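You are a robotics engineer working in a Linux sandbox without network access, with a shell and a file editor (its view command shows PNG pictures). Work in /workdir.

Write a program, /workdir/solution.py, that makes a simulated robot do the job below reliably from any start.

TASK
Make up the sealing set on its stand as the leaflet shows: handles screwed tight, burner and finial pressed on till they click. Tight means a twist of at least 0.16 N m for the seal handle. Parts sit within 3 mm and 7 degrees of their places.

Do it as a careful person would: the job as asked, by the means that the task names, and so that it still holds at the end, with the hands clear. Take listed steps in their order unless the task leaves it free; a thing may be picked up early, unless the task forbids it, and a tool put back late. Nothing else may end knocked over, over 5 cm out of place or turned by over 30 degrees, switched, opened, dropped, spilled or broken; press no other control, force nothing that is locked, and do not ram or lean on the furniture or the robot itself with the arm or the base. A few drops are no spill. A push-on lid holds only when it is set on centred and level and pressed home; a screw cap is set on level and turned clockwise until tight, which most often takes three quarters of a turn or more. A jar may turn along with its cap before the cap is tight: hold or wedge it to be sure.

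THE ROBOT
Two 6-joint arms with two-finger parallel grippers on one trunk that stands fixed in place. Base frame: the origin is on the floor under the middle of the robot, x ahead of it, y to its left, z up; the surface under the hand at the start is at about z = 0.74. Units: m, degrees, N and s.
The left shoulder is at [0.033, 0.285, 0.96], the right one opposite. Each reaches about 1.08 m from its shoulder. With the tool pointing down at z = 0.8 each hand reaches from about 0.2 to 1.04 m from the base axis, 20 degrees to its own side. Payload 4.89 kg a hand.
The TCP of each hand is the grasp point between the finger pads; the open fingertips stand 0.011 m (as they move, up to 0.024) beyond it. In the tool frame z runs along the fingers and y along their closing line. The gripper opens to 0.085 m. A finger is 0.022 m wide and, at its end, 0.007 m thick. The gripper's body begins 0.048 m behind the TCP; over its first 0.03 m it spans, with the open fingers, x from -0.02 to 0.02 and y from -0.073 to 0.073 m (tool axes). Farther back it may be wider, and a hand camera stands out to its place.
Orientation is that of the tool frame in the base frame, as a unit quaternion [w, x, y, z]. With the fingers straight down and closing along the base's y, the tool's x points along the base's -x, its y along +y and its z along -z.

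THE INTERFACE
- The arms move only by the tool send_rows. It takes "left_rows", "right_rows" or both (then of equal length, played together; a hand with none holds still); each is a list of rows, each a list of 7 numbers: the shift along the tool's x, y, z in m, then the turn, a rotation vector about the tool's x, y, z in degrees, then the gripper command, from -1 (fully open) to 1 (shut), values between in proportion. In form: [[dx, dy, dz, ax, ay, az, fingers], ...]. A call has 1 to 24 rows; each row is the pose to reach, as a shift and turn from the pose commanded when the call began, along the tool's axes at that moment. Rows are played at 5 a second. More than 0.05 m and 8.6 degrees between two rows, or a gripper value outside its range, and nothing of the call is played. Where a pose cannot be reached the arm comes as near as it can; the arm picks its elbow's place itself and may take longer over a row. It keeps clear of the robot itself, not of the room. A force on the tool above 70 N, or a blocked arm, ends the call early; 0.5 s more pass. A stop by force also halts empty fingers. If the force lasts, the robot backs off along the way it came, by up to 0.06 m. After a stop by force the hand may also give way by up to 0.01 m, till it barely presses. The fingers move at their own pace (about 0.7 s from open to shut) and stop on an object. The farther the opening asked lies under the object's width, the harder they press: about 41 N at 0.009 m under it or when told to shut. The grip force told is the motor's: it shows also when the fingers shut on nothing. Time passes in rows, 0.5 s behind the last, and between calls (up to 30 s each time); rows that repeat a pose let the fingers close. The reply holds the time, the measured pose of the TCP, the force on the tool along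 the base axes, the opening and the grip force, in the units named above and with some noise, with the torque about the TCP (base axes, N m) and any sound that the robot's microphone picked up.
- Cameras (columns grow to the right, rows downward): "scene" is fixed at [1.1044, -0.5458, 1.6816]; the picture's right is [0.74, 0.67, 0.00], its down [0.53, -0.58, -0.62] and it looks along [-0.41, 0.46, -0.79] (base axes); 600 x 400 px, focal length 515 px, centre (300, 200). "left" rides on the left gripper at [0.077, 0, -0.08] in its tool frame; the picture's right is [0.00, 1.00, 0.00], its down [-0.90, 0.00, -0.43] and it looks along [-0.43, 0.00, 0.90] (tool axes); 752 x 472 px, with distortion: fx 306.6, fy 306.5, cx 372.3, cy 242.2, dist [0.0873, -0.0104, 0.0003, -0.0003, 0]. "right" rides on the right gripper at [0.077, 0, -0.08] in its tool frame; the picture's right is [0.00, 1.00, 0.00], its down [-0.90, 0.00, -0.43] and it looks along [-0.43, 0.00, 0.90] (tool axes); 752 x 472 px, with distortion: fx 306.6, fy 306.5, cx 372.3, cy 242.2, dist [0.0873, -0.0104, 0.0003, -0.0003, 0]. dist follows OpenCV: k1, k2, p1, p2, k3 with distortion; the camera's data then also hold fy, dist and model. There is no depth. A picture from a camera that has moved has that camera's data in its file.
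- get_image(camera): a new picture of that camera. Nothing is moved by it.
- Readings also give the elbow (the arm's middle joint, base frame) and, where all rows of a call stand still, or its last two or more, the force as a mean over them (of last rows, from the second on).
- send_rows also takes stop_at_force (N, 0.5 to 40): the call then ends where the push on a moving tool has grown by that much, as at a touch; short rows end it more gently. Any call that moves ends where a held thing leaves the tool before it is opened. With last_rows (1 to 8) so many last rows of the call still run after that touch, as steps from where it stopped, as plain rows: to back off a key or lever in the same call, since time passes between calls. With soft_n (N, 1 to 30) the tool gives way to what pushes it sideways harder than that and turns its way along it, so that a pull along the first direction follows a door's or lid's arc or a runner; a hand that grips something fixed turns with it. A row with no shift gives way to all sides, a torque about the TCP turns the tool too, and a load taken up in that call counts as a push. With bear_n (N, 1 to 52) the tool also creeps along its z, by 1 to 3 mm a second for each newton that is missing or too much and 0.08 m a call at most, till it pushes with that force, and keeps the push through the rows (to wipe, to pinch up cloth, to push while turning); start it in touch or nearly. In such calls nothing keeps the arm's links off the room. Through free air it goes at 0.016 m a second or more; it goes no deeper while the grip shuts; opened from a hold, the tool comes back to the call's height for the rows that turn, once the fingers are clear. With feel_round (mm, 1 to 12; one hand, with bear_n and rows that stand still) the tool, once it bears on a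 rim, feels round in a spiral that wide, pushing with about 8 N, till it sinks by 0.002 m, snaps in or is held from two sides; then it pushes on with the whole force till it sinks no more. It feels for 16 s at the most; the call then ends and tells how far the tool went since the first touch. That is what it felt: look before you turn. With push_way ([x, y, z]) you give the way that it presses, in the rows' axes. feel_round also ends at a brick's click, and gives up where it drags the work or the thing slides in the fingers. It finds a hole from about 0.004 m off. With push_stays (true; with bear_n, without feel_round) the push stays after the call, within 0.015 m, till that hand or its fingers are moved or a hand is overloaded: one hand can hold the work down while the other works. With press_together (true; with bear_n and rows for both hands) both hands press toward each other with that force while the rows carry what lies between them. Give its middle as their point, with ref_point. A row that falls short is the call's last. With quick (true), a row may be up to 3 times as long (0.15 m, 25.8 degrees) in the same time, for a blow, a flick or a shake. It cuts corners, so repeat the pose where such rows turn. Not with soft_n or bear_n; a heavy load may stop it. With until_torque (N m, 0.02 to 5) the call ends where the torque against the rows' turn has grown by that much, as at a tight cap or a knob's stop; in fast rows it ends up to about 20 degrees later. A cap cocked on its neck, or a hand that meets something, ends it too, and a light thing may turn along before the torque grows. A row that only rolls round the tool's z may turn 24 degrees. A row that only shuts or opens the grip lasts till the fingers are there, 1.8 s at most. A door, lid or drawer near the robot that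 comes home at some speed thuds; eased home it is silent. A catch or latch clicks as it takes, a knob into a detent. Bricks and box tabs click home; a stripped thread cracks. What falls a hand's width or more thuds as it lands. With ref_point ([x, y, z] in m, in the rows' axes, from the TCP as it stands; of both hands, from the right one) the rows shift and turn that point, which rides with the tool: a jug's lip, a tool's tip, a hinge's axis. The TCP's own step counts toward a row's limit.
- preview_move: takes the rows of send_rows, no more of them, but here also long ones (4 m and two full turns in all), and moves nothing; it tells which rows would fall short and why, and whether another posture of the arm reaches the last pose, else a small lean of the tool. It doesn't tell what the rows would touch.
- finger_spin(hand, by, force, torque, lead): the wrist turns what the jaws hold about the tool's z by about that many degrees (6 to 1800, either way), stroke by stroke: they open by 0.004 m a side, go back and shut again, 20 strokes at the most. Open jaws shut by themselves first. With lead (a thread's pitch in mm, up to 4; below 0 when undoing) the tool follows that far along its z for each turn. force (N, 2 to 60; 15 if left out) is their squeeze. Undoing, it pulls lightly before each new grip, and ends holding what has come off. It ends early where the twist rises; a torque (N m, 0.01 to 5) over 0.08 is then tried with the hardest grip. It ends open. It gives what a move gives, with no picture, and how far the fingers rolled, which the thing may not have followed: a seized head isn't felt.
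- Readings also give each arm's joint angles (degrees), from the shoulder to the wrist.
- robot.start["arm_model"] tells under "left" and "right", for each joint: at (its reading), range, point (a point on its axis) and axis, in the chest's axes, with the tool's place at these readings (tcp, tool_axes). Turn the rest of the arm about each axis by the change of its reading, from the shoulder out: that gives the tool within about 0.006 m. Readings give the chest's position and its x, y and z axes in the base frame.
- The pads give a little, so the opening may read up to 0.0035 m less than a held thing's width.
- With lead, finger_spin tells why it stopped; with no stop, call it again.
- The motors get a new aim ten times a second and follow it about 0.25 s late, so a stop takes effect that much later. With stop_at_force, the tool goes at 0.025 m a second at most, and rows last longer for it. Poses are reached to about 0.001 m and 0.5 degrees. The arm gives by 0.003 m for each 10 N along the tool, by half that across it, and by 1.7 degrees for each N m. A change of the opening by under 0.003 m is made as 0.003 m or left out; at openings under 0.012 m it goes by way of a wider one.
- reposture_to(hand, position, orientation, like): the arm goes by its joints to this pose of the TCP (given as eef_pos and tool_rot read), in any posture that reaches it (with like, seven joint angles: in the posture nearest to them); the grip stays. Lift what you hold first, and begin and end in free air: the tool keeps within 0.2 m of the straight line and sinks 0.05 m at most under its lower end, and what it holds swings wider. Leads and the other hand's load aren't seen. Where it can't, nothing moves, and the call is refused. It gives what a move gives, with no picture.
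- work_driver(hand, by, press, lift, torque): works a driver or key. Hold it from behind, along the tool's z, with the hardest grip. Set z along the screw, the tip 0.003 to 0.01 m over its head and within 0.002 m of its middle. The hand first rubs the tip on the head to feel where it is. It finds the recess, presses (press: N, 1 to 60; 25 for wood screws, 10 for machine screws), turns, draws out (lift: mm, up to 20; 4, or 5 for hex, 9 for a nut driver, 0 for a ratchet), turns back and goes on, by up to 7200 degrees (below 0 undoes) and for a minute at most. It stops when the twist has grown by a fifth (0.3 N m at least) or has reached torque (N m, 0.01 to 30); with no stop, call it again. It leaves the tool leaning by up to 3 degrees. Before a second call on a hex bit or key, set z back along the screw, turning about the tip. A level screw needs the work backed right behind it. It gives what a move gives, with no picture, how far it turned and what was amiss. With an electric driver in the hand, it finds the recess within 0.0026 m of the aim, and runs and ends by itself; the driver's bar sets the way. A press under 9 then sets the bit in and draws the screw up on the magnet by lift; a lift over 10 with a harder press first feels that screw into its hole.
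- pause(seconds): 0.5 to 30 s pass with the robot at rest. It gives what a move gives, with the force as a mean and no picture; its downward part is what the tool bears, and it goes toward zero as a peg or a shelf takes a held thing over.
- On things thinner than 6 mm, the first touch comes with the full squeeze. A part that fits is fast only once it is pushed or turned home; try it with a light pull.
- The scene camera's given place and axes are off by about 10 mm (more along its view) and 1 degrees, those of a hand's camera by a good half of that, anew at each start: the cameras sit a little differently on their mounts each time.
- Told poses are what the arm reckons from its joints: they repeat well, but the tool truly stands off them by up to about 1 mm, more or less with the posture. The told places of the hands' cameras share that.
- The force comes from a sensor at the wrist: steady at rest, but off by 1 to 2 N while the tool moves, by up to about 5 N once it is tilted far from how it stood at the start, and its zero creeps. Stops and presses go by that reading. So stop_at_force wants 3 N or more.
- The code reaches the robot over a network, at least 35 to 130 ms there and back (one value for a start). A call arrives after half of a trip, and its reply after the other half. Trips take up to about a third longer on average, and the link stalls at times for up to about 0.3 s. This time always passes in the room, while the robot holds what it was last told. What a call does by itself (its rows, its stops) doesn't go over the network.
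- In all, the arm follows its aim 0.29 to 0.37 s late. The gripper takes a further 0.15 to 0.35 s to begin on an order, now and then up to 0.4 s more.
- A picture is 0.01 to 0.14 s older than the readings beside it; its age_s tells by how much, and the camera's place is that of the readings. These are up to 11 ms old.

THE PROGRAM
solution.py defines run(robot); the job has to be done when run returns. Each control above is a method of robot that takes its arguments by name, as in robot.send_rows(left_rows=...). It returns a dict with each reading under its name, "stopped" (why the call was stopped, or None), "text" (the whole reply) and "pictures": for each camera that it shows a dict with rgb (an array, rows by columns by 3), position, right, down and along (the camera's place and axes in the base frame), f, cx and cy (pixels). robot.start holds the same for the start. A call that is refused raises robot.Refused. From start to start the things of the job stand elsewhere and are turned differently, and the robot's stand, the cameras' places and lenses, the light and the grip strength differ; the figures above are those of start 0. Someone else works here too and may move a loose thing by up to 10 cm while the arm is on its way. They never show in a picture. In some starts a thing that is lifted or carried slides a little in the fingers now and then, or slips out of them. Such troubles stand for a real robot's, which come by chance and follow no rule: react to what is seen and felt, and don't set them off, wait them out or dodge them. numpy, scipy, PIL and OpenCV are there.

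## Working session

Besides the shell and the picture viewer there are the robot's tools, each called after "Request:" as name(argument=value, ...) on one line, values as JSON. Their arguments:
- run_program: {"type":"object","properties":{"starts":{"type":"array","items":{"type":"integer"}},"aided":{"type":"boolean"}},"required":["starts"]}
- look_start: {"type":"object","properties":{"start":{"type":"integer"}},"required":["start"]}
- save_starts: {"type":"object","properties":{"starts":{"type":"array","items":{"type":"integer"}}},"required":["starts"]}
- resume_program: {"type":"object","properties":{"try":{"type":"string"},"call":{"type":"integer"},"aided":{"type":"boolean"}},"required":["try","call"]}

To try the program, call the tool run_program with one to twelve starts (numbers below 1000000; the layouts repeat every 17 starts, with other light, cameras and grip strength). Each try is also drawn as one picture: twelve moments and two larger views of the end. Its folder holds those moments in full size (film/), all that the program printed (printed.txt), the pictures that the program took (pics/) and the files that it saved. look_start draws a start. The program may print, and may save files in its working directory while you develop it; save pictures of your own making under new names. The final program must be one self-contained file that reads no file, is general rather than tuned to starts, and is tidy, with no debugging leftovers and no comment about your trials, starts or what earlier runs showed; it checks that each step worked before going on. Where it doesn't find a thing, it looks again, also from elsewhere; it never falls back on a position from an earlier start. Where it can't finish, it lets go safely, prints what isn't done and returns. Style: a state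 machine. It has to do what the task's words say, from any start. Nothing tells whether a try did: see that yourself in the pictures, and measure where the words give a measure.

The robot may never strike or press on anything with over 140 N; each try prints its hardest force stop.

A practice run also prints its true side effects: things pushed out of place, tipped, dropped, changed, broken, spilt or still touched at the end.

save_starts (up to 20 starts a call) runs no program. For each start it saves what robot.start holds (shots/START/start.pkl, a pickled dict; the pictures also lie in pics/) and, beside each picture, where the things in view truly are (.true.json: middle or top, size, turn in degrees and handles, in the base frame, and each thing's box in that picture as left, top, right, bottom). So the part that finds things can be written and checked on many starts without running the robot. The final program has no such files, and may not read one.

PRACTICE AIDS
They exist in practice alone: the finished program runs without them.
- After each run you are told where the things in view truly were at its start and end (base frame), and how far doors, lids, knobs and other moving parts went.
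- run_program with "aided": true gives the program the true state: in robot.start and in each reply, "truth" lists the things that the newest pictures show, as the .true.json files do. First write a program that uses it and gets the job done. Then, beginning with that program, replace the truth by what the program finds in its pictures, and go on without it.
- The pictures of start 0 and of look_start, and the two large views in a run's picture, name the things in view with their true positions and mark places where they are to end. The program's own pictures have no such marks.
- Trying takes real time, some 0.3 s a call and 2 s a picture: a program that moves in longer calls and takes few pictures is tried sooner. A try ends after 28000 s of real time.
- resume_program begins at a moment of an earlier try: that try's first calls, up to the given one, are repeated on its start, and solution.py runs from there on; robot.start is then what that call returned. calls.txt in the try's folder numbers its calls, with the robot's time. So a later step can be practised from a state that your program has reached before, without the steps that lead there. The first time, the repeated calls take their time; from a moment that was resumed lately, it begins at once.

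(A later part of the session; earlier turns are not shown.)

```bash
cd /workdir && cat src/a_head.py src/b_shapes.py
```

```text
"""Makes up the sealing set on its stand, in the order of the leaflet.

Every thing on the table has a 3D model that is fitted to the edges in the hand cameras' pictures. The cameras are
calibrated on the stand. A state machine takes the parts one by one: find, grasp, carry, insert, fasten, check.
"""
import itertools
from collections import Counter
from dataclasses import dataclass
from enum import Enum, auto
from functools import cache, cached_property

import cv2
import numpy as np
from scipy.optimize import least_squares
from scipy.spatial import cKDTree
from scipy.spatial.transform import Rotation

MM = 0.001
X, Y, Z = np.eye(3)
TABLE_Z = 0.74
STAND_HEIGHT = 28 * MM
TRAY_FLOOR = 5 * MM


# ---------------------------------------------------------------- geometry

def turn(axis, degrees):
    return cv2.Rodrigues(np.radians(np.multiply(axis, degrees)))[0]


def cross(a, b):
    return np.array([a[1] * b[2] - a[2] * b[1], a[2] * b[0] - a[0] * b[2], a[0] * b[1] - a[1] * b[0]])


def unit(v):
    return v / np.maximum(np.linalg.norm(v, axis=-1, keepdims=True), 1e-12)


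def length(v):
    return float(np.linalg.norm(v))


def bearing(v):
    return float(np.degrees(np.arctan2(v[1], v[0])))


def angle_between(a, b):
    return float(np.degrees(np.arctan2(length(cross(a, b)), a @ b)))


def swing(a, b):
    """The shortest rotation that takes direction a to direction b."""
    return turn(unit(cross(a, b)), angle_between(a, b))


def wrap(degrees, period=360):
    return (degrees + period / 2) % period - period / 2


class Pose:
    def __init__(self, p=(0, 0, 0), R=np.eye(3)):
        self.p, self.R = np.array(p, float), np.array(R, float)

    def __matmul__(self, other):
        return Pose(self.out(other.p), self.R @ other.R)

    def inverse(self):
        return Pose(-self.p @ self.R, self.R.T)

    def out(self, points):
        return np.asarray(points) @ self.R.T + self.p

    def into(self, points):
        return (np.asarray(points) - self.p) @ self.R

    def shifted(self, by):
        return Pose(self.p + by, self.R)

    def raised(self, height):
        """This pose, lifted to the height if it is lower."""
        return self.shifted(Z * max(height - self.p[2], 0))

    def turned(self, R, about):
        return Pose(about + R @ (self.p - about), R @ self.R)

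    def is_near(self, other):
        return length(self.p - other.p) < 15 * MM and (self.R * other.R).sum() > 2.6


def flat_pose(x, y, z, yaw=0.0):
    return Pose((x, y, z), turn(Z, yaw))


def grid_of(centre, radius, step):
    """Points of a level grid within a circle."""
    count = int(radius / step)
    points = np.stack(np.meshgrid(*[np.arange(-count, count + 1) * step] * 2, [0]), axis=-1).reshape(-1, 3)
    return centre + points[np.linalg.norm(points, axis=1) <= radius]


def line(a, b, step, margin=0.0):
    """Points along a straight edge, with its direction."""
    a, b = np.array(a, float), np.array(b, float)
    count = max(int(length(b - a) * (1 - 2 * margin) / step), 1)
    share = margin + (1 - 2 * margin) * (np.arange(count) + 0.5) / count
    return a + share[:, None] * (b - a), np.tile(unit(b - a), (count, 1))


def circle(centre, radius, step):
    angles = np.linspace(0, 2 * np.pi, max(int(2 * np.pi * radius / step), 10), endpoint=False)
    outward = np.c_[np.cos(angles), np.sin(angles), 0 * angles]
    return np.add(centre, radius * outward), np.cross(Z, outward)


class Box:
    def __init__(self, x, y, z, rounded=0.0):
        """Spans along the three axes and the radius of the edges, in mm."""
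        self.low, self.high = np.sort([x, y, z], axis=1).T * MM
        self.rounded = rounded * MM

    def distance(self, points):
        beyond = np.maximum(self.low - points, points - self.high)
        return np.linalg.norm(np.maximum(beyond, 0), axis=-1) + np.minimum(beyond.max(axis=-1), 0)

    def contains(self, points, margin):
        return ((points > self.low - margin) & (points < self.high + margin)).all(axis=-1)

    def edges(self, eye, step):
        seen = [eye < self.low, eye > self.high]
        found = []
        for along, i, j in itertools.product(range(3), (0, 1), (0, 1)):
            u, v = (along + 1) % 3, (along + 2) % 3
            if seen[i][u] or seen[j][v]:
                a, b = self.low.copy(), self.high.copy()
                a[u] = b[u] = (self.low, self.high)[i][u]
                a[v] = b[v] = (self.low, self.high)[j][v]
                corner = np.eye(3)[u] * (2 * i - 1) + np.eye(3)[v] * (2 * j - 1)
                normal = unit(corner if seen[i][u] and seen[j][v] else cross(b - a, eye - a))
                inset = self.rounded * (normal * np.sign(normal @ corner) - corner)
                found.append(line(a + inset, b + inset, step, 0.06))
        return found

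    def skin(self, step):
        """Points on the surface, closer together along the edges than on the faces."""
        found = []
        for gap, faces in ((step, 2), (3 * step, 1)):
            grid = [np.linspace(a, b, int(np.ceil((b - a) / gap)) + 1) for a, b in zip(self.low, self.high)]
            points = np.stack(np.meshgrid(*grid), axis=-1).reshape(-1, 3)
            found.append(points[((points == self.low) | (points == self.high)).sum(axis=1) >= faces])
        return np.vstack(found)


class Lathe:
    def __init__(self, *profile, at=(0, 0)):
        """A solid of revolution from (radius, height) pairs in mm, bottom to top."""
        self.radii, self.heights = np.array(profile, float).T * MM
        self.centre = np.array([*at, 0.0]) * MM
        self.outline = np.c_[np.r_[0, self.radii, 0], np.r_[self.heights[0], self.heights, self.heights[-1]]]
        self.normals = unit(np.diff(self.outline, axis=0)[:, ::-1] * [1, -1])
        reach = self.radii.max()
        self.low = self.centre + [-reach, -reach, self.heights[0]]
        self.high = self.centre + [reach, reach, self.heights[-1]]

    def distance(self, points):
        local = points - self.centre
        section = np.stack([np.hypot(local[..., 0], local[..., 1]), local[..., 2]], axis=-1)[..., None, :]
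        start, side = self.outline[:-1], np.diff(self.outline, axis=0)
        share = np.clip(((section - start) * side).sum(axis=-1) / (side ** 2).sum(axis=-1), 0, 1)
        gap = np.linalg.norm(section - start - share[..., None] * side, axis=-1).min(axis=-1)
        return np.where(self.contains(points, 0), -gap, gap)

    def contains(self, points, margin):
        local = points - self.centre
        height = local[..., 2]
        return ((height > self.heights[0] - margin) & (height < self.heights[-1] + margin)
                & (np.hypot(local[..., 0], local[..., 1]) < np.interp(height, self.heights, self.radii) + margin))

    def edges(self, eye, step):
        eye = eye - self.centre
        found = []
        for k, (radius, height) in enumerate(zip(self.radii, self.heights)):
            below, above = self.normals[k], self.normals[k + 1]
            if below[0] * above[1] - below[1] * above[0] > 0:
                points, tangents = circle([0, 0, height], radius, step)
                sight = np.c_[points[:, :2] @ eye[:2] / radius - radius, eye[2] - points[:, 2]]
                low_seen, high_seen = sight @ below > 0, sight @ above > 0
                keep = low_seen | high_seen if below @ above < 0.55 else low_seen != high_seen
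                found.append((points[keep] + self.centre, tangents[keep]))
        for (r0, z0), (r1, z1), normal in zip(self.outline[1:-2], self.outline[2:-1], self.normals[1:-1]):
            spread = (normal[0] * r0 - normal[1] * (eye[2] - z0)) / max(normal[0] * length(eye[:2]), 1e-9)
            if abs(spread) < 1 and z1 - z0 > step / 2:
                for side in (-1, 1):
                    angle = np.arctan2(eye[1], eye[0]) + side * np.arccos(spread)
                    outward = np.array([np.cos(angle), np.sin(angle), 0])
                    found.append(line(self.centre + r0 * outward + z0 * Z, self.centre + r1 * outward + z1 * Z, step))
        return found

    def skin(self, step):
        heights = np.unique(np.r_[self.heights, np.arange(self.heights[0], self.heights[-1], step)])
        rings = [(np.interp(z, self.heights, self.radii), z) for z in heights]
        rings += [(r, self.heights[end]) for end in (0, -1) for r in np.arange(step, self.radii[end], 2 * step)]
        return np.vstack([circle(self.centre + z * Z, r, step)[0] for r, z in rings])


class Shape:
    """Pieces that make up a thing, and rims: edges drawn anticlockwise about their darker side."""

    def __init__(self, *pieces, rims=(), step=1.5 * MM, outlined=True):
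        self.pieces, self.rims, self.step, self.outlined = pieces, list(rims), step, outlined
        self.low = np.min([piece.low for piece in pieces], axis=0)
        self.high = np.max([piece.high for piece in pieces], axis=0)
        self.middle = (self.low + self.high) / 2
        self.height = self.high[2]
        self.size = length(self.high - self.middle)
        self.skin = np.vstack([piece.skin(2.5 * MM) for piece in pieces])


class Part(Shape):
    """A loose part of the set, standing on z = 0. grips are the stretches of its axis where it can be held, as
    (from, to, width, cost); work is the fingertips' height and the width with which it is screwed or pressed on;
    tilts are the angles at which it can come to rest. A bold colour isn't mistaken for a shadow or for the table."""

    def __init__(self, material, *pieces, grips, work=None, tilts=(0, 90), square=False, reversible=False, **look):
        super().__init__(*pieces, **look)
        self.material, self.grips, self.work, self.tilts = material, grips, work, tilts
        self.square, self.reversible, self.reversal = square, reversible, Pose(Z * self.height, turn(X, 180))
        self.bold = material in ('red', 'green', 'blue')


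def round_rim(x, y, z, radius, step=1.5, facing=1):
    points, tangents = circle(np.array([x, y, z]) * MM, radius * MM, step * MM)
    return points, facing * tangents, facing


def square_rim(x, y, z, half_x, half_y, step=2.0, dark_inside=True):
    corners = np.array([[x + i * half_x, y + j * half_y, z] for i, j in ((-1, -1), (1, -1), (1, 1), (-1, 1))]) * MM
    corners = corners if dark_inside else corners[::-1]
    sides = [line(a, b, step * MM, min(0.15, 2 * MM / length(b - a))) for a, b in zip(corners, np.roll(corners, -1, 0))]
    return *(np.vstack(each) for each in zip(*sides)), 1


def bore(radius, z=0):
    """The rim of a bore in a part's underside (z = 0) or top."""
    return round_rim(0, 0, z, radius, 1, facing=1 if z else -1)


class Thing:
    def __init__(self, kind, pose):
        self.kind, self.pose, self.shape = kind, pose, SHAPES[kind]

    @property
    def middle(self):
        return self.pose.out(self.shape.middle)

    @property
    def axis(self):
        return self.pose.R[:, 2]

    def at(self, pose):
        return Thing(self.kind, pose)

    def is_near(self, other):
        return length(self.middle - other.middle) < 4 * MM and angle_between(self.axis, other.axis) < 25

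    def distance(self, points):
        local = self.pose.into(points)
        return np.min([piece.distance(local) for piece in self.shape.pieces], axis=0)

    @property
    def skin(self):
        return self.pose.out(self.shape.skin)

    @property
    def inside(self):
        return self.pose.out(self.shape.skin[::7] * 0.7 + self.shape.middle * 0.3)

    @property
    def tilt(self):
        return angle_between(self.axis, Z)

    def edges(self, eye):
        """Points and directions of the edges that face the eye, and which of them are rims."""
        shape, eye = self.shape, self.pose.into(eye)
        outline = [e for piece in shape.pieces for e in piece.edges(eye, shape.step)] if shape.outlined else []
        rims = [(points, tangents) for points, tangents, facing in shape.rims
                if facing * unit(eye - points[0])[2] > 0.25]
        points, tangents = (np.vstack(each) for each in zip((np.zeros((0, 3)),) * 2, *outline, *rims))
        is_rim = np.arange(len(points)) >= sum(len(edge[0]) for edge in outline)
        return self.pose.out(points), tangents @ self.pose.R.T, is_rim

    def hides(self, points, eye, margin):
        """Which of the points lie behind this thing, seen from the eye."""
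        hidden = np.zeros(len(points), bool)
        start = self.pose.into(points)
        sight = unit(self.pose.into(eye) - start) + 1e-12
        for piece in self.shape.pieces:
            a, b = (piece.low - margin - start) / sight, (piece.high + margin - start) / sight
            enter, leave = np.maximum(np.minimum(a, b).max(axis=1), 0), np.maximum(a, b).min(axis=1)
            hit = leave > enter
            if isinstance(piece, Lathe) and hit.any():
                way = enter[hit, None] + (leave - enter)[hit, None] * np.linspace(0, 1, 30)
                hit[hit] = piece.contains(start[hit, None] + way[..., None] * sight[hit, None], margin).any(axis=1)
            hidden |= hit
        return hidden


# ---------------------------------------------------------------- the things (mm)

SOCKETS = [(-98, 45), (-36, 45), (26, 45)]
WELL = (94, 43)
BATON_HOLES = [(-100, -50), (-58, -50), (-16, -50), (26, -50)]
SPINDLE = (88, -42)
LEAFLET_LEAN = 30
TRAYS = {'left': 'lamp tray', 'right': 'seal tray'}
FLOORS = {'lamp tray': TRAY_FLOOR, 'seal tray': TRAY_FLOOR, 'stand': STAND_HEIGHT}


def tray(half_x, half_y, *fittings):
    walls = [Box((-half_x, half_x), (side * half_y, side * (half_y - 4)), (5, 13)) for side in (-1, 1)]
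    walls += [Box((side * half_x, side * (half_x - 4)), (-half_y, half_y), (5, 13)) for side in (-1, 1)]
    return Shape(*walls, *fittings, outlined=False,
                 rims=[square_rim(0, 0, 13, half_x - 4.2, half_y - 4.2, 6),
                       square_rim(0, 0, 13, half_x - 0.3, half_y - 0.3, 6, dark_inside=False)])


def spool(colour):
    return Part(colour, Lathe((21.3, 0), (21.3, 17)), rims=[bore(4.2), bore(4.2, 17)],
                grips=[(0, 17, 42, 0)], reversible=True)


def baton(colour):
    return Part(colour, Box((-5.75, 5.75), (-5.75, 5.75), (0, 90), 1.2), step=2 * MM,
                grips=[(35, 90, 12, 0)], square=True, reversible=True)


SHAPES = {
    'stand': Shape(Box((-130, 130), (-85, 85), (0, 28)), Lathe((3.5, 28), (3.5, 74), at=SPINDLE), outlined=False,
                   rims=[square_rim(0, 0, 28, 130, 85, 6, dark_inside=False), round_rim(*WELL, 28, 22.6, 2.5),
                         *(square_rim(x, y, 28, 13.5, 13.5, 2.5) for x, y in SOCKETS),
                         *(square_rim(x, y, 28, 6.6, 6.6) for x, y in BATON_HOLES)]),
    'lamp tray': tray(120, 105, Box((-97.5, -68.5), (-85, 85), (5, 19))),
    'seal tray': tray(110, 100, *(Lathe((3, 5), (3, 17), at=(-68, y)) for y in (-60, 0, 60))),
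    'leaflet': Shape(Box((-213, 213), (0, 300), (-3, 0)), outlined=False,
                     rims=[square_rim(0, 150, 0, 213, 150, 8, dark_inside=False)]),
    'die': Part('brass', Box((-12.9, 12.9), (-12.9, 12.9), (0, 26), 1.3), Lathe((3.8, 26), (3.8, 48), (3.2, 49)),
                grips=[(0, 26, 26, 0), (27, 48, 7.6, 4)], square=True),
    'ferrule': Part('steel', Lathe((10.45, 0), (10.45, 12)), rims=[bore(4.2), bore(4.2, 12)],
                    grips=[(0, 12, 21, 0)], reversible=True),
    'handle': Part('dark wood', Lathe((10, 0), (9.9, 16.5), (7.3, 26.6), (13.45, 39.6), (13.5, 61.5), (6.9, 68)),
                   grips=[(40, 61, 27.7, 0), (0, 16, 20, 3)], work=(45, 27.7), tilts=(0, 86, 180)),
    'lamp': Part('copper', Lathe((21.5, 0), (21.5, 33.4), (7.4, 40), (7.4, 48.5)),
                 grips=[(0, 33, 43.7, 0), (40, 48.5, 15, 3)]),
    'burner': Part('brass', Lathe((12.5, 0), (12.5, 14.2), (5.8, 14.3), (5.8, 21.7), (2.3, 23.7), (2.3, 28.4)),
                   rims=[bore(7.6)], grips=[(0, 14, 26, 0), (14.5, 22, 12, 1)], work=(15.5, 12), tilts=(0, 90, 125)),
    'snuffer': Part('steel', Lathe((9.3, 0), (9.3, 21.6), (5.6, 24.7), (1, 26)), rims=[bore(6.6)],
                    grips=[(0, 21.5, 18.8, 0)], tilts=(0, 90, 180)),
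    'green spool': spool('green'),
    'red spool': spool('red'),
    'finial': Part('brass', Lathe((8.7, 0), (8.7, 15.5), (5.2, 17.3), (1, 18)), rims=[bore(3.8)],
                   grips=[(0, 15, 17.6, 0)], work=(21, 0), tilts=(0, 90, 180)),
    'red baton': baton('red'),
    'green baton': baton('green'),
    'blue baton': baton('blue'),
}


@dataclass
class Step:
    """A part's place on the stand: its axis, and the height of its underside where it first meets the opening or pin
    (entry), where it comes to rest when set on, and where it is home. on is the step of the part that carries it;
    part is the part once it is set on, and fast tells that it has clicked or is screwed tight."""
    name: str
    kind: str
    place: tuple
    entry: float
    rest: float
    home: float
    on: object = None
    part: Thing = None
    fast: bool = False
    done: bool = False

    @property
    def depth(self):
        return (self.entry - self.rest) * MM


def leaflet_steps():
    dies = [Step(f'die {k}', 'die', place, 28, 14, 14) for k, place in enumerate(SOCKETS, 1)]
    ferrules = [Step(f'ferrule {k}', 'ferrule', die.place, 63, 40, 40, die) for k, die in enumerate(dies, 1)]
    handles = [Step(f'handle {k}', 'handle', die.place, 63, 59.5, 52, die) for k, die in enumerate(dies, 1)]
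    lamp = Step('lamp', 'lamp', WELL, 28, 14, 14)
    burner = Step('burner', 'burner', WELL, 63, 56, 54, lamp)
    colours = ('red', 'red', 'green', 'blue')
    return [*dies, *ferrules, *handles, lamp, burner, Step('snuffer', 'snuffer', WELL, 82, 68, 68, burner),
            Step('green spool', 'green spool', SPINDLE, 74, 28, 28),
            Step('red spool', 'red spool', SPINDLE, 74, 45, 45),
            Step('finial', 'finial', SPINDLE, 74, 66, 64.5),
            *(Step(f'baton {k} ({colour})', f'{colour} baton', place, 28, 14, 14)
              for k, (colour, place) in enumerate(zip(colours, BATON_HOLES), 1))]
```

```bash
cd /workdir && cat src/d_arm.py; cat dev/t_corner.py
```

```text
# ---------------------------------------------------------------- the arms

JOINT_LIMITS = np.array([(-100, 100), (-60, 105), (15, 158), (-20, 215), (25, 155), (-171, 171)])
SIGN = {'left': 1, 'right': -1}
DOWN = np.diag([-1.0, 1, -1])
SHUT = 0.0


class Trouble(Exception):
    """A step did not work out; the state machine decides how to go on."""


def tool_axes(yaw, pitch=0.0):
    return turn(Z, yaw) @ DOWN @ turn(Y, pitch)


def shoulder(side):
    return np.array([0.06, 0.42 * SIGN[side], 0.96])


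def posture(side, tool):
    """The arm's joint angles and the middles of its joints from the hand to the shoulder; None if out of reach.
    The last angle grows as the tool turns about its own z."""
    mirror = np.array([1, -SIGN[side], 1])
    base = shoulder('right')
    x, z = tool.R[:, 0] * mirror, tool.R[:, 2] * mirror
    wrist = tool.p * mirror - 0.242 * z - base
    if length(wrist[:2]) < 0.2:
        return None
    pan = np.arctan2(wrist[1], wrist[0]) - np.arcsin(0.134 / length(wrist[:2]))
    ahead, aside = np.array([[np.cos(pan), np.sin(pan), 0], [-np.sin(pan), np.cos(pan), 0]])
    link = unit(cross(z, aside))
    knuckle = wrist - 0.1 * link
    bend = ((knuckle @ ahead) ** 2 + knuckle[2] ** 2 - 0.425 ** 2 - 0.392 ** 2) / (2 * 0.425 * 0.392)
    if abs(bend) > 1:
        return None
    elbow = np.arccos(bend)
    lift = np.arctan2(knuckle @ ahead, knuckle[2]) - np.arctan2(0.392 * np.sin(elbow), 0.425 + 0.392 * bend)
    angles = np.degrees([pan, lift, elbow, lift + elbow + np.pi / 2 - np.arctan2(link @ ahead, link[2]),
                         np.arccos(z @ aside), -SIGN[side] * np.arctan2(cross(x, link) @ z, -link @ x)])
    if (angles < JOINT_LIMITS[:, 0]).any() or (angles > JOINT_LIMITS[:, 1]).any():
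        return None
    elbow_at = 0.425 * (np.sin(lift) * ahead + np.cos(lift) * Z)
    joints = np.array([wrist + 0.11 * z, wrist, knuckle, knuckle - 0.14 * aside, elbow_at, elbow_at + 0.138 * aside,
                       0.138 * aside])
    return angles, (joints + base) * mirror


def within_reach(side, tool):
    """The pose, drawn toward the shoulder until the arm reaches it."""
    inward = unit((shoulder(side) - tool.p) * [1, 1, 0])
    for by in np.arange(0, 0.4, 0.01):
        if posture(side, tool.shifted(by * inward)):
            return tool.shifted((by + 0.01) * inward) if by else tool
    raise Trouble(f'a place is out of reach of the {side} arm')


def vantage(side, target, yaw, distance, pitch=0):
    """A pose of the tool in which its camera looks at the target from a distance, between and ahead of the fingers."""
    R = tool_axes(bearing(target - shoulder(side)) + yaw, pitch)
    return within_reach(side, Pose(target - R @ (CAMERA_PLACE + distance * unit(Z - 0.3 * X)), R))


def between(side, start, goal):
    """A function from 0..1 to the poses on the straight way, twisting round the way that the wrist allows, and the
    way's length and turn."""
    axis, tilt = unit(cross(start.R[:, 2], goal.R[:, 2])), angle_between(start.R[:, 2], goal.R[:, 2])
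    twist = bearing(((turn(axis, tilt) @ start.R).T @ goal.R)[:, 0])
    ends = [posture(side, pose) for pose in (start, goal)]
    if None not in ends:
        wanted = ends[1][0][5] - ends[0][0][5]
        twist = wanted + wrap(twist - wanted)

    def at(share):
        return Pose(start.p + share * (goal.p - start.p), turn(axis, tilt * share) @ start.R @ turn(Z, twist * share))
    return at, length(goal.p - start.p), float(np.hypot(tilt, twist))


def eased(effort):
    """Shares of a way that takes so many full-speed rows, with a soft start and end."""
    for count in itertools.count(1):
        rows = np.arange(1, count + 1)
        steps = np.minimum(np.minimum(0.5 * rows, 0.22 * rows[::-1] ** 1.4), 1)
        if steps.sum() >= effort:
            return np.cumsum(steps) / steps.sum()


class Hand:
    """One arm. pose is where its tool is measured to be, aim where it was told to go."""

    def __init__(self, robot, side):
        self.robot, self.side = robot, side
        self.camera = Camera()
        self.asked, self.clicked = OPEN, False
        self.read(robot.start)
        self.lose_aim()

    def read(self, reply):
        side = self.side
        w, x, y, z = reply[side + '_tool_rot']
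        self.pose = Pose(reply[side + '_eef_pos'], Rotation.from_quat([x, y, z, w]).as_matrix())
        self.force, self.torque = np.array(reply[side + '_force']), np.array(reply[side + '_ft_torque'])
        self.opening = reply[side + '_grip_width']
        self.text, self.stopped = reply.get('text', ''), reply.get('stopped')
        self.clicked |= any(line.startswith('heard') and ('snap' in line or 'click' in line)
                            for line in self.text.splitlines())

    def lose_aim(self):
        self.aim, self.doubt = self.pose, np.diag([1.5 * MM] * 3 + [0.02] * 3) ** 2

    def move_aim(self, pose):
        """Rows are relative to the aim, so an error in its turn grows into an error of place along the way."""
        growth = np.eye(6)
        growth[:3, 3:] = np.cross(np.eye(3), pose.p - self.aim.p).T
        self.aim, self.doubt = pose, growth @ self.doubt @ growth.T + np.diag([0.03 * MM] * 3 + [1e-4] * 3) ** 2

    def correct_aim(self):
        """In free air the tool stands close to its aim: a Kalman step brings the two together."""
        gap = np.r_[self.pose.p - self.aim.p, Rotation.from_matrix(self.pose.R @ self.aim.R.T).as_rotvec()]
        noise = np.diag([0.5 * MM] * 3 + [0.004] * 3) ** 2
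        if gap @ np.linalg.solve(self.doubt + noise, gap) > 40:
            return self.lose_aim()
        gain = self.doubt @ np.linalg.inv(self.doubt + noise)
        change = gain @ gap
        self.aim = Pose(self.aim.p + change[:3], turn(np.degrees(change[3:]), 1) @ self.aim.R)
        self.doubt -= gain @ self.doubt

    def play(self, poses, **options):
        """Sends the tool through the poses, one a row. Returns whether it went all the way."""
        fingers = float(np.clip(1 - 2 * self.asked / OPEN, -1, 1))
        for first in range(0, len(poses), 24):
            batch = poses[first:first + 24]
            steps = [self.aim.inverse() @ pose for pose in batch]
            rows = [[*step.p.tolist(), *Rotation.from_matrix(step.R).as_rotvec(degrees=True).tolist(), fingers]
                    for step in steps]
            self.read(self.robot.send_rows(**{self.side + '_rows': rows}, **options))
            if self.stopped and "row's line" in self.text:
                way = unit(batch[-1].p - self.aim.p)
                self.move_aim(self.aim.shifted(way * ((self.pose.p - self.aim.p) @ way)))
                self.doubt[:3, :3] += np.outer(way, way) * MM ** 2
                return False
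            if self.stopped or 'out of reach' in self.text or 'bear_n' in options:
                self.lose_aim()
                return False
            self.move_aim(batch[-1])
        return True

    def travel(self, *goals, speed=0.07):
        poses = []
        for start, goal in zip([self.aim, *goals], goals):
            at, distance, degrees = between(self.side, start, goal)
            if distance > 0.05 * MM or degrees > 0.05:
                poses += [at(share) for share in eased(max(distance / speed, degrees / 20))]
        if poses:
            if not self.play(poses + poses[-1:], quick=True):
                raise Trouble(f'the {self.side} arm was stopped on its way')
            self.correct_aim()

    def feel(self, way, newtons, row=5 * MM):
        """Moves by way until something pushes back. Returns whether it did."""
        count = max(int(np.ceil(length(way) / row)), 1)
        return not self.play([self.aim.shifted(way * k / count) for k in range(1, count + 1)], stop_at_force=newtons)

    def rest(self, rows=2, **options):
        return self.play([self.aim] * rows, **options)

    def fingers(self, opening):
        self.asked = opening
        self.rest(1)

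    def downward(self):
        return (-self.aim.R[2]).tolist()

    def holds(self, grasp):
        narrowest, widest = max(grasp.width - 6 * MM, 3 * MM), grasp.width + grasp.skew + 3 * MM
        return self.asked == SHUT and narrowest < self.opening < widest

    def look(self):
        picture = self.robot.get_image(camera=self.side)['pictures'][self.side]
        return View(picture, self.camera, self.pose, self.opening)
"""t_corner.py kinds gaps : standing part in the far-right corner of the seal tray"""
from ck import *
import time
for kind in sys.argv[1].split(','):
  for g in map(float,sys.argv[2].split(',')):
    j=job('025_start1605',41); W=j.world; W.shunned=[]
    for st in W.steps:
        if st.kind==kind: break
        p=next(p for p in W.loose if p.kind==st.kind); W.loose.remove(p); p.pose=W.seat(st,st.home); st.part=p; st.done=True
    p=next(p for p in W.loose if p.kind==kind); W.loose=[p]; r=p.shape.high[0]/MM+g
    p.pose=W.seal_tray.pose@flat_pose((106-r)*MM,-(96-r)*MM,5*MM); t=time.process_time(); row=[]
    for n in range(4):
        m=plan_step(W,j.hands,st)
        if m is None: row.append('FAIL'); break
        row.append(f"{m.hand.side[0]}{m.cost:.0f} p{angle_between(m.grasp.tool.R[:,2],-Z):.0f} tip{np.round(m.grasp.tool.out(Z*fingertip(m.grasp.width))*1000)}"); p.pose=m.goal
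        if p.tilt<45: p.pose = p.pose.turned(swing(p.axis, Z), min(p.skin, key=lambda point: point[2]))
        if m.final: break
    print(kind,g,*row,round(time.process_time()-t),'s',flush=True)
```

```bash
cd /workdir && cat src/c_view.py
```

```text
# ---------------------------------------------------------------- the gripper

OPEN = 0.085
CAMERA_PLACE = np.array([0.077, 0, -0.08])


def fingertip(opening):
    """How far the fingertips stand beyond the TCP at this opening."""
    return np.sqrt(0.0575 ** 2 - (opening / 2 - 0.0057) ** 2) - 0.033


class Gripper:
    """The hand at one opening, as convex prisms: a span along x and an outline in (y, distance behind the TCP)."""

    def __init__(self, opening):
        pad, tip = opening / 2 / MM, -fingertip(opening) / MM
        elbow, top = max(pad + 34, 68), 72 + opening / MM / 4
        fingers = [(11, [(pad, tip), (pad + 7.3, tip), (pad + 7.3, tip + 38), (pad, tip + 38)]),
                   (11.5, [(pad + 7, tip + 6), (pad + 13.5, tip + 6), (pad + 34, tip + 45), (pad + 7, tip + 45)]),
                   (14, [(pad + 1, tip + 38), (pad + 31, tip + 38), (pad + 35, tip + 47), (elbow, top),
                         (pad + 1, top)]),
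                   (20, [(pad + 1, tip + 60), (pad + 22, tip + 60), (45, 90), (10, 90)])]
        prisms = [((-x, x), np.multiply(outline, (side, 1))[::side]) for x, outline in fingers for side in (-1, 1)]
        self.finger_count = len(prisms)
        blocks = [((-21, 21), 30, 47, 80), ((-41, 41), 45, 94, 130), ((-58, -20), 18, 80, 127),
                  ((-30, 30), elbow + 4, top - 4, 100), ((30, 103), 21, 80, 130)]
        prisms += [(x, np.array([(-y, near), (y, near), (y, far), (-y, far)])) for x, y, near, far in blocks]
        planes, self.hulls = [], []
        for (left, right), outline in prisms:
            normals = unit(np.roll(outline, -1, 0) - outline)[:, ::-1] * [1, -1]
            planes.append([(-1, 0, 0, left), (1, 0, 0, -right),
                           *((0, n[0], -n[1], -n @ corner) for n, corner in zip(normals, outline))])
            self.hulls.append(np.array([(x, y, -behind) for x in (left, right) for y, behind in outline]) * MM)
        self.planes = (np.vstack(planes) * [1, 1, 1, MM]).astype(np.float32)
        self.firsts = np.cumsum([0] + [len(each) for each in planes[:-1]])
        self.corners = np.vstack(self.hulls)

    def distance(self, points):
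        """The least distance of any of the points (tool frame) from the hand."""
        if not len(points):
            return np.inf
        beyond = self.planes[:, :3] @ points.T.astype(np.float32) + self.planes[:, 3:]
        return float(min(part.max(axis=0).min() for part in np.split(beyond, self.firsts[1:])))


@cache
def gripper_at(half_millimetres):
    return Gripper(half_millimetres * MM / 2)


def gripper(opening):
    return gripper_at(round(2 * opening / MM))


# ---------------------------------------------------------------- pictures

USUAL_WOOD = np.array([220.0, 188, 138])


class Camera:
    """What a camera's pictures share: its error of place (mm) and turn (degrees), and the stand's colour in them."""

    def __init__(self):
        self.mount, self.wood, self.tools = np.zeros(6), USUAL_WOOD, []

    def steadied(self, tool, told):
        """The pose of the tool that carries the camera, by the mean of how the two stood in all pictures so far."""
        self.tools.append(told.inverse() @ tool)
        return told @ Pose(np.mean([each.p for each in self.tools], axis=0),
                           Rotation.from_matrix([each.R for each in self.tools]).mean().as_matrix())


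class View:
    def __init__(self, picture, camera, tool=None, opening=OPEN):
        self.image, self.camera, self.opening = picture['rgb'], camera, opening
        axes = np.c_[picture['right'], picture['down'], picture['along']]
        self.told = Pose(picture['position'], Rotation.from_matrix(axes).as_matrix())
        self.focal = np.array([picture['f'], picture.get('fy', picture['f'])])
        self.centre = np.array([picture['cx'], picture['cy']]) - 0.5
        self.distortion = picture.get('dist', np.zeros(5))
        self.tool = None if tool is None else camera.steadied(tool, self.told)
        self.carried = []
        self.update()

    def mounted(self, mount):
        return self.told @ Pose(mount[:3] * MM, turn(mount[3:], 1))

    def update(self):
        """Takes over the camera's present mount error, and masks the hand."""
        self.pose = self.mounted(self.camera.mount)
        self.free = np.ones(self.image.shape[:2], np.uint8)
        if self.tool is not None:
            hand = gripper(self.opening)
            for hull in hand.hulls[:hand.finger_count + 1]:
                self.fill(self.free, self.tool.out(hull), 0)
        self.free = cv2.erode(self.free, np.ones((9, 9), np.uint8), borderValue=0)

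    @cached_property
    def rgb(self):
        return self.image.astype(np.float32)

    @cached_property
    def level(self):
        """The brightness halfway between the two sides of an edge."""
        light, near = self.rgb.mean(axis=2), np.ones((5, 5), np.uint8)
        return (cv2.dilate(light, near) + cv2.erode(light, near)) / 2

    @cached_property
    def materials(self):
        """For each material, where the picture has its colour. Colours are taken relative to the stand's wood."""
        smooth = cv2.GaussianBlur(self.rgb, (0, 0), 0.8) + 10
        red, green, blue = np.log(smooth / (self.camera.wood + 10)).transpose(2, 0, 1).astype(np.float32)
        warm, cool = red - green, blue - green
        contrast = cv2.morphologyEx(green, cv2.MORPH_GRADIENT, np.ones((11, 11), np.uint8))
        masks = {'red': (warm > 0.35) & (cool > -0.3 * warm),
                 'copper': (warm > 0.27) & (cool < -0.25 * warm) & (cool > -1.5 * warm),
                 'brass': (cool < -0.36) & (warm < 0.28) & (warm > -0.15),
                 'green': (warm < -0.13) & (cool < 0.05),
                 'blue': (cool > 0.27) & (red < -0.4),
                 'dark wood': (red < -0.7) & (np.abs(warm) < 0.2) & (np.abs(cool - 0.07) < 0.2),
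                 'steel': (warm < 0.04) & (np.abs(cool - 0.21) < 0.15) & (contrast > 0.22)}
        return {name: mask.astype(np.uint8) * 255 for name, mask in masks.items()}

    @cached_property
    def grain(self):
        """The direction of the edge at each pixel as a doubled angle, of length 1 where the edge is clear."""
        light = np.log(cv2.GaussianBlur(self.rgb, (0, 0), 1.0) + 40)
        gx, gy = (cv2.Sobel(light, cv2.CV_32F, *way, scale=1 / 8) for way in ((1, 0), (0, 1)))
        doubled = np.dstack([(gx * gx - gy * gy).mean(axis=2), (2 * gx * gy).mean(axis=2)])
        return doubled / ((gx * gx + gy * gy).mean(axis=2, keepdims=True) + 0.015 ** 2) * self.free[..., None]

    def project(self, points, pose=None):
        local = (pose or self.pose).into(points)
        depth = np.maximum(local[..., 2], 1e-4)
        x, y = np.clip(local[..., 0] / depth, -2, 2), np.clip(local[..., 1] / depth, -1.4, 1.4)
        k1, k2, p1, p2, k3 = self.distortion
        r2 = x * x + y * y
        gain = 1 + r2 * (k1 + r2 * (k2 + r2 * k3))
        bent = [x * gain + 2 * p1 * x * y + p2 * (r2 + 2 * x * x), y * gain + p1 * (r2 + 2 * y * y) + 2 * p2 * x * y]
        return np.stack(bent, axis=-1) * self.focal + self.centre

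    def fill(self, image, points, value):
        corners = np.round(self.project(points) * 16).astype(np.int32)
        cv2.fillConvexPoly(image, cv2.convexHull(corners), value, shift=4)

    def sample(self, pixels, image=None, method=cv2.INTER_LINEAR):
        """Values at pixel positions of any array shape; zero outside the picture."""
        image = self.rgb if image is None else image
        flat = pixels.reshape(-1, 2)
        padded = np.zeros((len(flat) // 1024 + 1, 1024, 2), np.float32)
        padded.reshape(-1, 2)[:len(flat)] = flat
        values = cv2.remap(image, padded, None, method).reshape(-1, *image.shape[2:])
        return values[:len(flat)].reshape(pixels.shape[:-1] + image.shape[2:])

    def shows(self, pixels):
        return self.sample(pixels, self.free, cv2.INTER_NEAREST) > 0

    def visible(self, thing, points, others):
        """Which of a thing's points neither the fingers, the thing itself nor other things hide."""
        pixels = self.project(points)
        if thing in self.carried:
            seen = ((pixels > 4) & (pixels < np.subtract(self.image.shape[1::-1], 5))).all(axis=1)
        else:
            seen = self.shows(pixels)
        eye = self.pose.p
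        seen &= ~thing.hides(points, eye, -0.45 * MM)
        for other in self.before(thing, others):
            seen &= ~other.hides(points + unit(eye - points) * 2 * MM, eye, 0.8 * MM)
        return seen

    def before(self, thing, others):
        """The things that may stand between the camera and a thing."""
        eye, way = self.pose.p, thing.middle - self.pose.p
        return [other for other in [*others, *self.carried] if other is not thing
                and length(other.middle - eye - way * np.clip((other.middle - eye) @ way / (way @ way), 0, 1))
                < other.shape.size + thing.shape.size]


@dataclass
class Trace:
    """Edge points of a model and where a picture shows them, along their normals."""
    view: View
    points: np.ndarray
    normals: np.ndarray
    found: np.ndarray
    weights: np.ndarray

    def misses(self, pose, camera=None):
        return ((self.view.project(pose.out(self.points), camera) - self.found) * self.normals).sum(axis=1)

    def agreement(self, pose, within=1.0):
        return np.sqrt(self.weights) * (np.abs(self.misses(pose)) < within)


def trace(view, thing, others, reach):
    """Looks for each visible edge point of the thing within reach pixels across the edge."""
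    points, tangents, is_rim = thing.edges(view.pose.p)
    seen = view.visible(thing, points, others)
    points, tangents, is_rim = points[seen], tangents[seen], is_rim[seen]
    pixels = view.project(points)
    along = view.project(points + 0.1 * MM * tangents) - pixels
    normals = unit(along)[:, ::-1] * [-1, 1]
    offsets = np.arange(-reach - 1.5, reach + 1.6, 0.5)
    across = pixels[:, None] + offsets[:, None] * normals[:, None]
    strips = [view.sample(across + side * unit(along)[:, None], method=cv2.INTER_CUBIC) for side in (-1, 0, 1)]
    profile = sum(strips) / 3
    change = (profile[:, 2:] - profile[:, :-2]) * 100 / (view.sample(across[:, 1:-1], view.level)[..., None] + 40)
    slope = np.where(is_rim[:, None], change.mean(axis=2), np.sqrt((change ** 2).mean(axis=2)))
    before, here, after = slope[:, :-2], slope[:, 1:-1], slope[:, 2:]
    offsets = offsets[2:-2]
    peaks = np.where((here >= before) & (here > after), np.maximum(here, 0), 0)
    best = np.argmax(np.sqrt(peaks) * np.exp(-0.5 * (offsets / reach) ** 2), axis=1)
    before, here, after, peak = (values[np.arange(len(best)), best] for values in (before, here, after, peaks))
    shift = offsets[best] + np.clip(0.25 * (before - after) / np.minimum(before - 2 * here + after, -1e-6), -0.3, 0.3)
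    weights = np.clip((peak - 1.2) / 3, 0, 1)
    return Trace(view, thing.pose.into(points), normals, pixels + shift[:, None] * normals, weights)


def support(traces, pose, within=1.0):
    """The share of the visible edge points that the pictures bear out, and their number."""
    agree = np.concatenate([t.agreement(pose, within) for t in traces])
    return float(agree.sum() / max(len(agree), 1)), len(agree)


def fit(thing, views, others, shift_mm, turn_degrees, reaches=(6, 3, 1.5), axes=np.eye(3)):
    """Moves the thing onto its edges in the pictures and returns their support. shift_mm and turn_degrees tell how
    uncertain its pose is along and about each of the axes."""
    first, pivot = thing.pose, thing.middle
    scales = np.r_[np.multiply(shift_mm, MM), turn_degrees]
    free = np.flatnonzero(scales)
    change = np.zeros(6)

    def posed(values):
        amounts = values * scales
        return first.turned(turn(axes @ amounts[3:], 1), pivot).shifted(axes @ amounts[:3])

    for reach in reaches:
        traces = [trace(view, thing, others, reach) for view in views]
        traces = [t for t in traces if len(t.points)]
        if not traces:
            return 0.0, 0

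        def misses(values):
            pose = posed(values)
            return np.concatenate([t.misses(pose) for t in traces])

        now = misses(change)
        slopes = np.stack([(misses(change + 1e-3 * np.eye(6)[k]) - now) * 1e3 for k in free], axis=1)
        trust = np.concatenate([t.weights for t in traces])
        step = np.zeros(len(free))
        for width in np.geomspace(reach, max(reach / 4, 0.4), 6):
            weighted = slopes.T * trust / (1 + ((now + slopes @ step) / width) ** 2) ** 2
            step = -np.linalg.solve(weighted @ slopes + np.eye(len(free)), weighted @ now + change[free])
        change[free] += step
        thing.pose = posed(change)
    return support(traces, thing.pose)


def calibrate(stand, views):
    """Finds the stand's pose and a camera's mount error together, from several of its pictures."""
    camera = views[0].camera
    start = np.r_[stand.pose.p[:2] / MM, TABLE_Z / MM, bearing(stand.pose.R[:, 0]), np.zeros(6)]
    spread = np.array([30, 30, 0.02, 10, 8, 8, 10, 1, 1, 1])
    traces = []
    for view in views:
        single = stand.at(stand.pose)
        match(single, [view], 70 * MM, 9)
        share, count = fit(single, [view], [], (20, 20, 20), (1.5, 1.5, 5), (8, 5, 3, 2))
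        if share > 0.6 and count > 100:
            traces.append(trace(view, single, [], 2))
    if len(traces) < 3:
        return False

    def misses(values, width):
        pose = flat_pose(*values[:3] * MM, values[3])
        return np.concatenate([t.misses(pose, t.view.mounted(values[4:])) * t.weights for t in traces]
                              + [(values - start) / spread * width])

    best = start
    for width, reach in ((1.0, 2.5), (0.3, 1.5), (0.3, 1.5)):
        best = least_squares(misses, best, args=(width,), loss='soft_l1', f_scale=width, x_scale=spread).x
        camera.mount, stand.pose = best[4:], flat_pose(*best[:3] * MM, best[3])
        for view in views:
            view.update()
        traces = [trace(view, stand, [], reach) for view in views]
    camera.wood = wood_colour(stand, views)
    return support(traces, stand.pose, 0.8)[0] > 0.65


def wood_colour(stand, views):
    """The colour of the stand's bare top. An overexposed channel is made up from the next one."""
    bare = stand.pose.out(np.array(list(itertools.product(range(-120, 60, 10), (-20, -5, 10), [28]))) * MM)
    colours = [view.sample(pixels[view.shows(pixels)]) for view in views for pixels in [view.project(bare)]]
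    wood = np.median(np.vstack(colours), axis=0)
    for k in (1, 0):
        if wood[k] > 250:
            wood[k] = max(wood[k], wood[k + 1] * USUAL_WOOD[k] / USUAL_WOOD[k + 1])
    return wood


def align(view, stand):
    """Corrects the pose of the fixed camera by where it shows the stand."""
    seen = stand.at(stand.pose)
    match(seen, [view], 0.06, 6)
    if fit(seen, [view], [], (15, 15, 15), (1, 1, 1), (4, 3, 2, 1.5))[0] > 0.4:
        view.pose = stand.pose @ seen.pose.inverse() @ view.pose


@cache
def pattern(kind, cell):
    """The stand's brightness or a tray's orange rim as seen from above, and the height of that pattern."""
    half_x, half_y = SHAPES[kind].high[:2] / MM
    x, y = np.meshgrid(*(np.arange(-count, count + 1) * cell / MM
                         for count in np.round((np.array([half_x, half_y]) + 10) * MM / cell)))
    inset = np.minimum(half_x - np.abs(x), half_y - np.abs(y))
    if kind != 'stand':
        return np.exp(-0.5 * ((inset - 3) / 3.5) ** 2).astype(np.float32), 11 * MM
    light = np.where(inset > 0, 1, 0.55)
    for holes, half in ((SOCKETS, 13.5), (BATON_HOLES, 6.6)):
        for hole_x, hole_y in holes:
            light[(np.abs(x - hole_x) < half) & (np.abs(y - hole_y) < half)] = 0
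    light[np.hypot(x - WELL[0], y - WELL[1]) < 22.6] = 0.1
    return light.astype(np.float32), STAND_HEIGHT


def from_above(view, kind, grid, cell):
    """What pattern() stands for, at the points of a level grid, and which of them the picture shows."""
    pixels = view.project(grid)
    shown = view.shows(pixels)
    red, _, blue = np.log(view.sample(pixels, cv2.GaussianBlur(view.rgb, (0, 0), 0.8)) + 30).transpose(2, 0, 1)
    if kind == 'stand':
        return blue, shown
    width = 2 * int(9 * MM / cell) + 1
    return np.minimum(cv2.morphologyEx(red - blue, cv2.MORPH_TOPHAT, np.ones((width, width), np.uint8)), 0.25), shown


def match(thing, views, within, degrees, cell=3 * MM):
    """Moves the stand or a tray to where its pattern best matches the pictures, near its present pose. Returns how
    well it does."""
    template, height = pattern(thing.kind, cell)
    rows, columns = template.shape
    margin = int(within / cell)
    half = int(np.hypot(rows, columns) / 2 + 1.42 * margin) + 2
    grid = np.stack(np.meshgrid(*[np.arange(-half, half + 1) * cell] * 2, [height]), axis=-1)[:, :, 0]
    values, shown = map(np.array, zip(*(from_above(view, thing.kind, thing.pose.out(grid), cell) for view in views)))
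    if not shown.any():
        return 0.0
    above = ((values * shown).sum(axis=0) / np.maximum(shown.sum(axis=0), 1)).astype(np.float32)
    above[~shown.any(axis=0)] = np.percentile(values[shown], 70)
    size = np.array([columns, rows]) + 2 * margin
    best = (-1.0, thing.pose)
    for yaw in np.arange(-degrees, degrees + 0.1, 3):
        R = turn(Z, yaw)
        warp = np.c_[R[:2, :2], half - R[:2, :2] @ (size - 1) / 2]
        turned = cv2.warpAffine(above, warp, size, flags=cv2.INTER_LINEAR | cv2.WARP_INVERSE_MAP)
        _, score, _, spot = cv2.minMaxLoc(cv2.matchTemplate(turned, template, cv2.TM_CCOEFF_NORMED))
        if score > best[0]:
            best = score, thing.pose @ Pose(R @ np.r_[np.subtract(spot, margin) * cell, 0], R)
    thing.pose = best[1]
    return best[0]


def match_leaflet(leaflet, views, within, degrees):
    """Moves the leaflet to where the pictures are brightest just inside its border and darkest just outside."""
    points, tangents = (each[::3] for each in leaflet.shape.rims[0][:2])
    inside, outside = (points + gap * MM * np.cross(Z, tangents) for gap in (-7, 7))
    shifts = grid_of(np.zeros(3), within, 6 * MM)[:, None]
    best = (-np.inf, leaflet.pose)
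    for yaw in np.arange(-degrees, degrees + 0.1, 2):
        pose = leaflet.pose.turned(turn(Z, yaw), leaflet.pose.p)
        score = 0
        for view in views:
            light = np.log(cv2.GaussianBlur(view.rgb[..., 2], (0, 0), 1.5) + 30)
            pixels = [view.project(pose.out(border) + shifts) for border in (inside, outside)]
            step = np.clip(view.sample(pixels[0], light) - view.sample(pixels[1], light), -0.25, 0.25)
            score = score + (step * view.shows(pixels[0]) * view.shows(pixels[1])).sum(axis=1)
        if score.max() > best[0]:
            best = score.max(), pose.shifted(shifts[score.argmax(), 0])
    leaflet.pose = best[1]


@cache
def resting_poses(kind, attitude):
    """The ways in which a part can stand or lie on the plane z = 0, or lean on something there, with its middle over
    the origin."""
    shape, poses = SHAPES[kind], []
    step = 180 / round(shape.size / MM * 0.7)
    tilts, rises = shape.tilts[1:] if attitude == 'lying' else (0,), (0,)
    if attitude == 'leaning':
        step = 90 / np.ceil(60 / step)
        tilts, rises = np.arange(0, 91 if shape.reversible else 181, step).round(), (-10, -3, 4, 11)
    for tilt in tilts:
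        if tilt % 180:
            yaws = np.arange(0, 180 if shape.reversible and tilt == 90 else 360, step)
        else:
            yaws = np.arange(0, 90, 10) if shape.square else (0,)
        for yaw, rise in itertools.product(yaws, rises):
            R = turn(Z, yaw) @ turn(Y, tilt)
            poses.append(Pose(-(R @ shape.middle) * [1, 1, 0] + (rise * MM - (shape.skin @ R[2]).min()) * Z, R))
    return poses


def coloured(view, points, material):
    """For points in space: whether the picture shows each, and how much it has the material's colour there. Glare
    hides the colour of brass and copper."""
    pixels = view.project(points)
    shown, colour = view.shows(pixels), view.sample(pixels, view.materials[material]) / 255
    if material in ('brass', 'copper'):
        shown &= (colour > 0.5) | (view.sample(pixels)[..., 0] < 245)
    return shown, colour * shown


def guesses(kind, views, spots, attitude):
    """Poses of a part on the spots at which the pictures have its colour and its outline, the best first."""
    shape, poses, found = SHAPES[kind], resting_poses(kind, attitude), []

    def with_colour(among, points, share):
        shown, colour = np.sum([coloured(view, among[:, None] + points, shape.material) for view in views], axis=0)
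        return among[colour.sum(axis=1) > share * np.maximum(shown.sum(axis=1), len(points))]

    heights = {round(pose.out(shape.middle)[2], 3) for pose in poses}
    spots = with_colour(spots, np.outer(list(heights), Z), 0.15)
    for pose in poses:
        likely = with_colour(spots, pose.out(np.outer([0.25, 0.5, 0.75], Z * shape.height)), 0.5)
        tiles = np.floor(likely / (40 * MM)) @ [1e6, 1e3, 1]
        for tile in np.unique(tiles):
            near = likely[tiles == tile]
            thing = Thing(kind, pose.shifted(near.mean(axis=0)))
            score, count = 0, 0
            for view in views:
                if view.shows(view.project(thing.middle)):
                    points, tangents, _ = (each[::2] for each in thing.edges(view.pose.p))
                    dx, dy = unit(view.project(points + 0.1 * MM * tangents) - view.project(points)).T
                    grain = view.sample(view.project(points + (near - near.mean(axis=0))[:, None]), view.grain)
                    score = score + (grain * np.c_[dy * dy - dx * dx, -2 * dx * dy]).sum(axis=2).mean(axis=1)
                    count += 1
            if count and score.max() > 0.2 * count:
                found.append((score.max() / (count + 0.3), thing.at(pose.shifted(near[score.argmax()]))))
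    found.sort(key=lambda entry: -entry[0])
    return found


def outline_support(thing, traces):
    """The shares of a part's visible edge points that the pictures bear out: of all, of those at its ends, and of
    those at its head."""
    agree, at_end = np.concatenate([t.agreement(thing.pose) for t in traces]), []
    for t in traces:
        along = unit(t.view.project(thing.middle + MM * thing.axis) - t.view.project(thing.middle))
        at_end += list(np.abs(t.normals @ along) > 0.7)
    at_head = (np.concatenate([t.points[:, 2] for t in traces]) > 0.6 * thing.shape.height) | thing.shape.reversible
    return agree.mean(), *((agree[group].sum() + 2 * agree.mean()) / (sum(group) + 2) for group in (at_end, at_head))


def likeness(thing, views, others):
    """How well the pictures bear out all of a part's outline and its colour: from 0 to 1, or None if they hide it."""
    inner, traces, colours = thing.inside, [], []
    for view in views:
        edges = trace(view, thing, others, 1.5)
        shown, colour = coloured(view, inner, thing.shape.material)
        for other in view.before(thing, others):
            shown &= ~other.hides(inner, view.pose.p, MM)
        if len(edges.points) > 0.3 * len(thing.edges(view.pose.p)[0]) and shown.mean() > 0.2:
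            traces.append(edges)
            colours += list(colour[shown])
    if not traces:
        return None
    mirrored = 0.3 if thing.shape.material == 'steel' else 0
    return float(min(outline_support(thing, traces)) * min(np.mean(colours) / 0.7 + mirrored, 1))


def overflow(thing, views):
    """How much of the pictures just outside a part's outline has its colour too."""
    around, colours = 1.4 * thing.skin[::3] - 0.4 * thing.middle, [0]
    for view in views:
        shown, colour = coloured(view, around, thing.shape.material)
        colours += list(colour[shown & ~thing.hides(2 * around - view.pose.p, view.pose.p, 1.5 * MM)])
    return np.mean(colours)


def left_behind(thing, former, view):
    """The share of a part's former points that it would have left, but where the picture still shows its colour."""
    eye = view.pose.p
    behind = 2 * former - eye
    return np.mean(coloured(view, behind, thing.shape.material)[1] * ~thing.hides(behind, eye, MM))


def fit_held(part, held, view, others, slack, slanted):
    """The part's pose in the tool's frame as the picture shows it. It may have slid down by up to slack and, if it
    was carried at a slant, turned between the pads. It is taken to have done so only if its edges fit clearly better
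    that way and its colour is gone from the place that it would have left. A die's stud rolls between the pads."""
    view.carried = [part]
    part.pose = first = view.tool @ held
    former, pads = part.inside, view.tool.out(Z * (fingertip(view.opening) - 10 * MM))
    roll = 5 if part.kind == 'die' and view.opening < 15 * MM else 0.7 * part.shape.square
    slides, tilts = [0, -4, *range(4, int(slack / MM) + 8, 4)], (0, -8, 8, -16, 16) if slanted else (0,)
    fits = []
    for slide, degrees in itertools.product(slides, tilts):
        part.pose = first.turned(turn(view.tool.R[:, 1], degrees), pads).shifted(-Z * slide * MM)
        *play, axes = (((1, 0.5, 1.5), (0.7, 3 if degrees else 0.7, 0.7), view.tool.R) if slanted
                       else ((0.2, 0.5, 2), (0.3, 0.3, roll), first.R))
        count = fit(part, [view], others, *play, (5, 2.5, 1.5), axes)[1]
        whole, ends, _ = outline_support(part, [trace(view, part, others, 1.5)]) if count > 20 else (0, 0, 0)
        score = (whole + min(whole, ends)) / 2 - 2 * left_behind(part, former, view)
        fits.append((score - 0.1 * bool(fits) - 0.003 * abs(degrees), part.pose))
        if fits[0][0] > 0.7:
            break
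    part.pose = max(fits, key=lambda entry: entry[0])[1]
    return view.tool.inverse() @ part.pose
```

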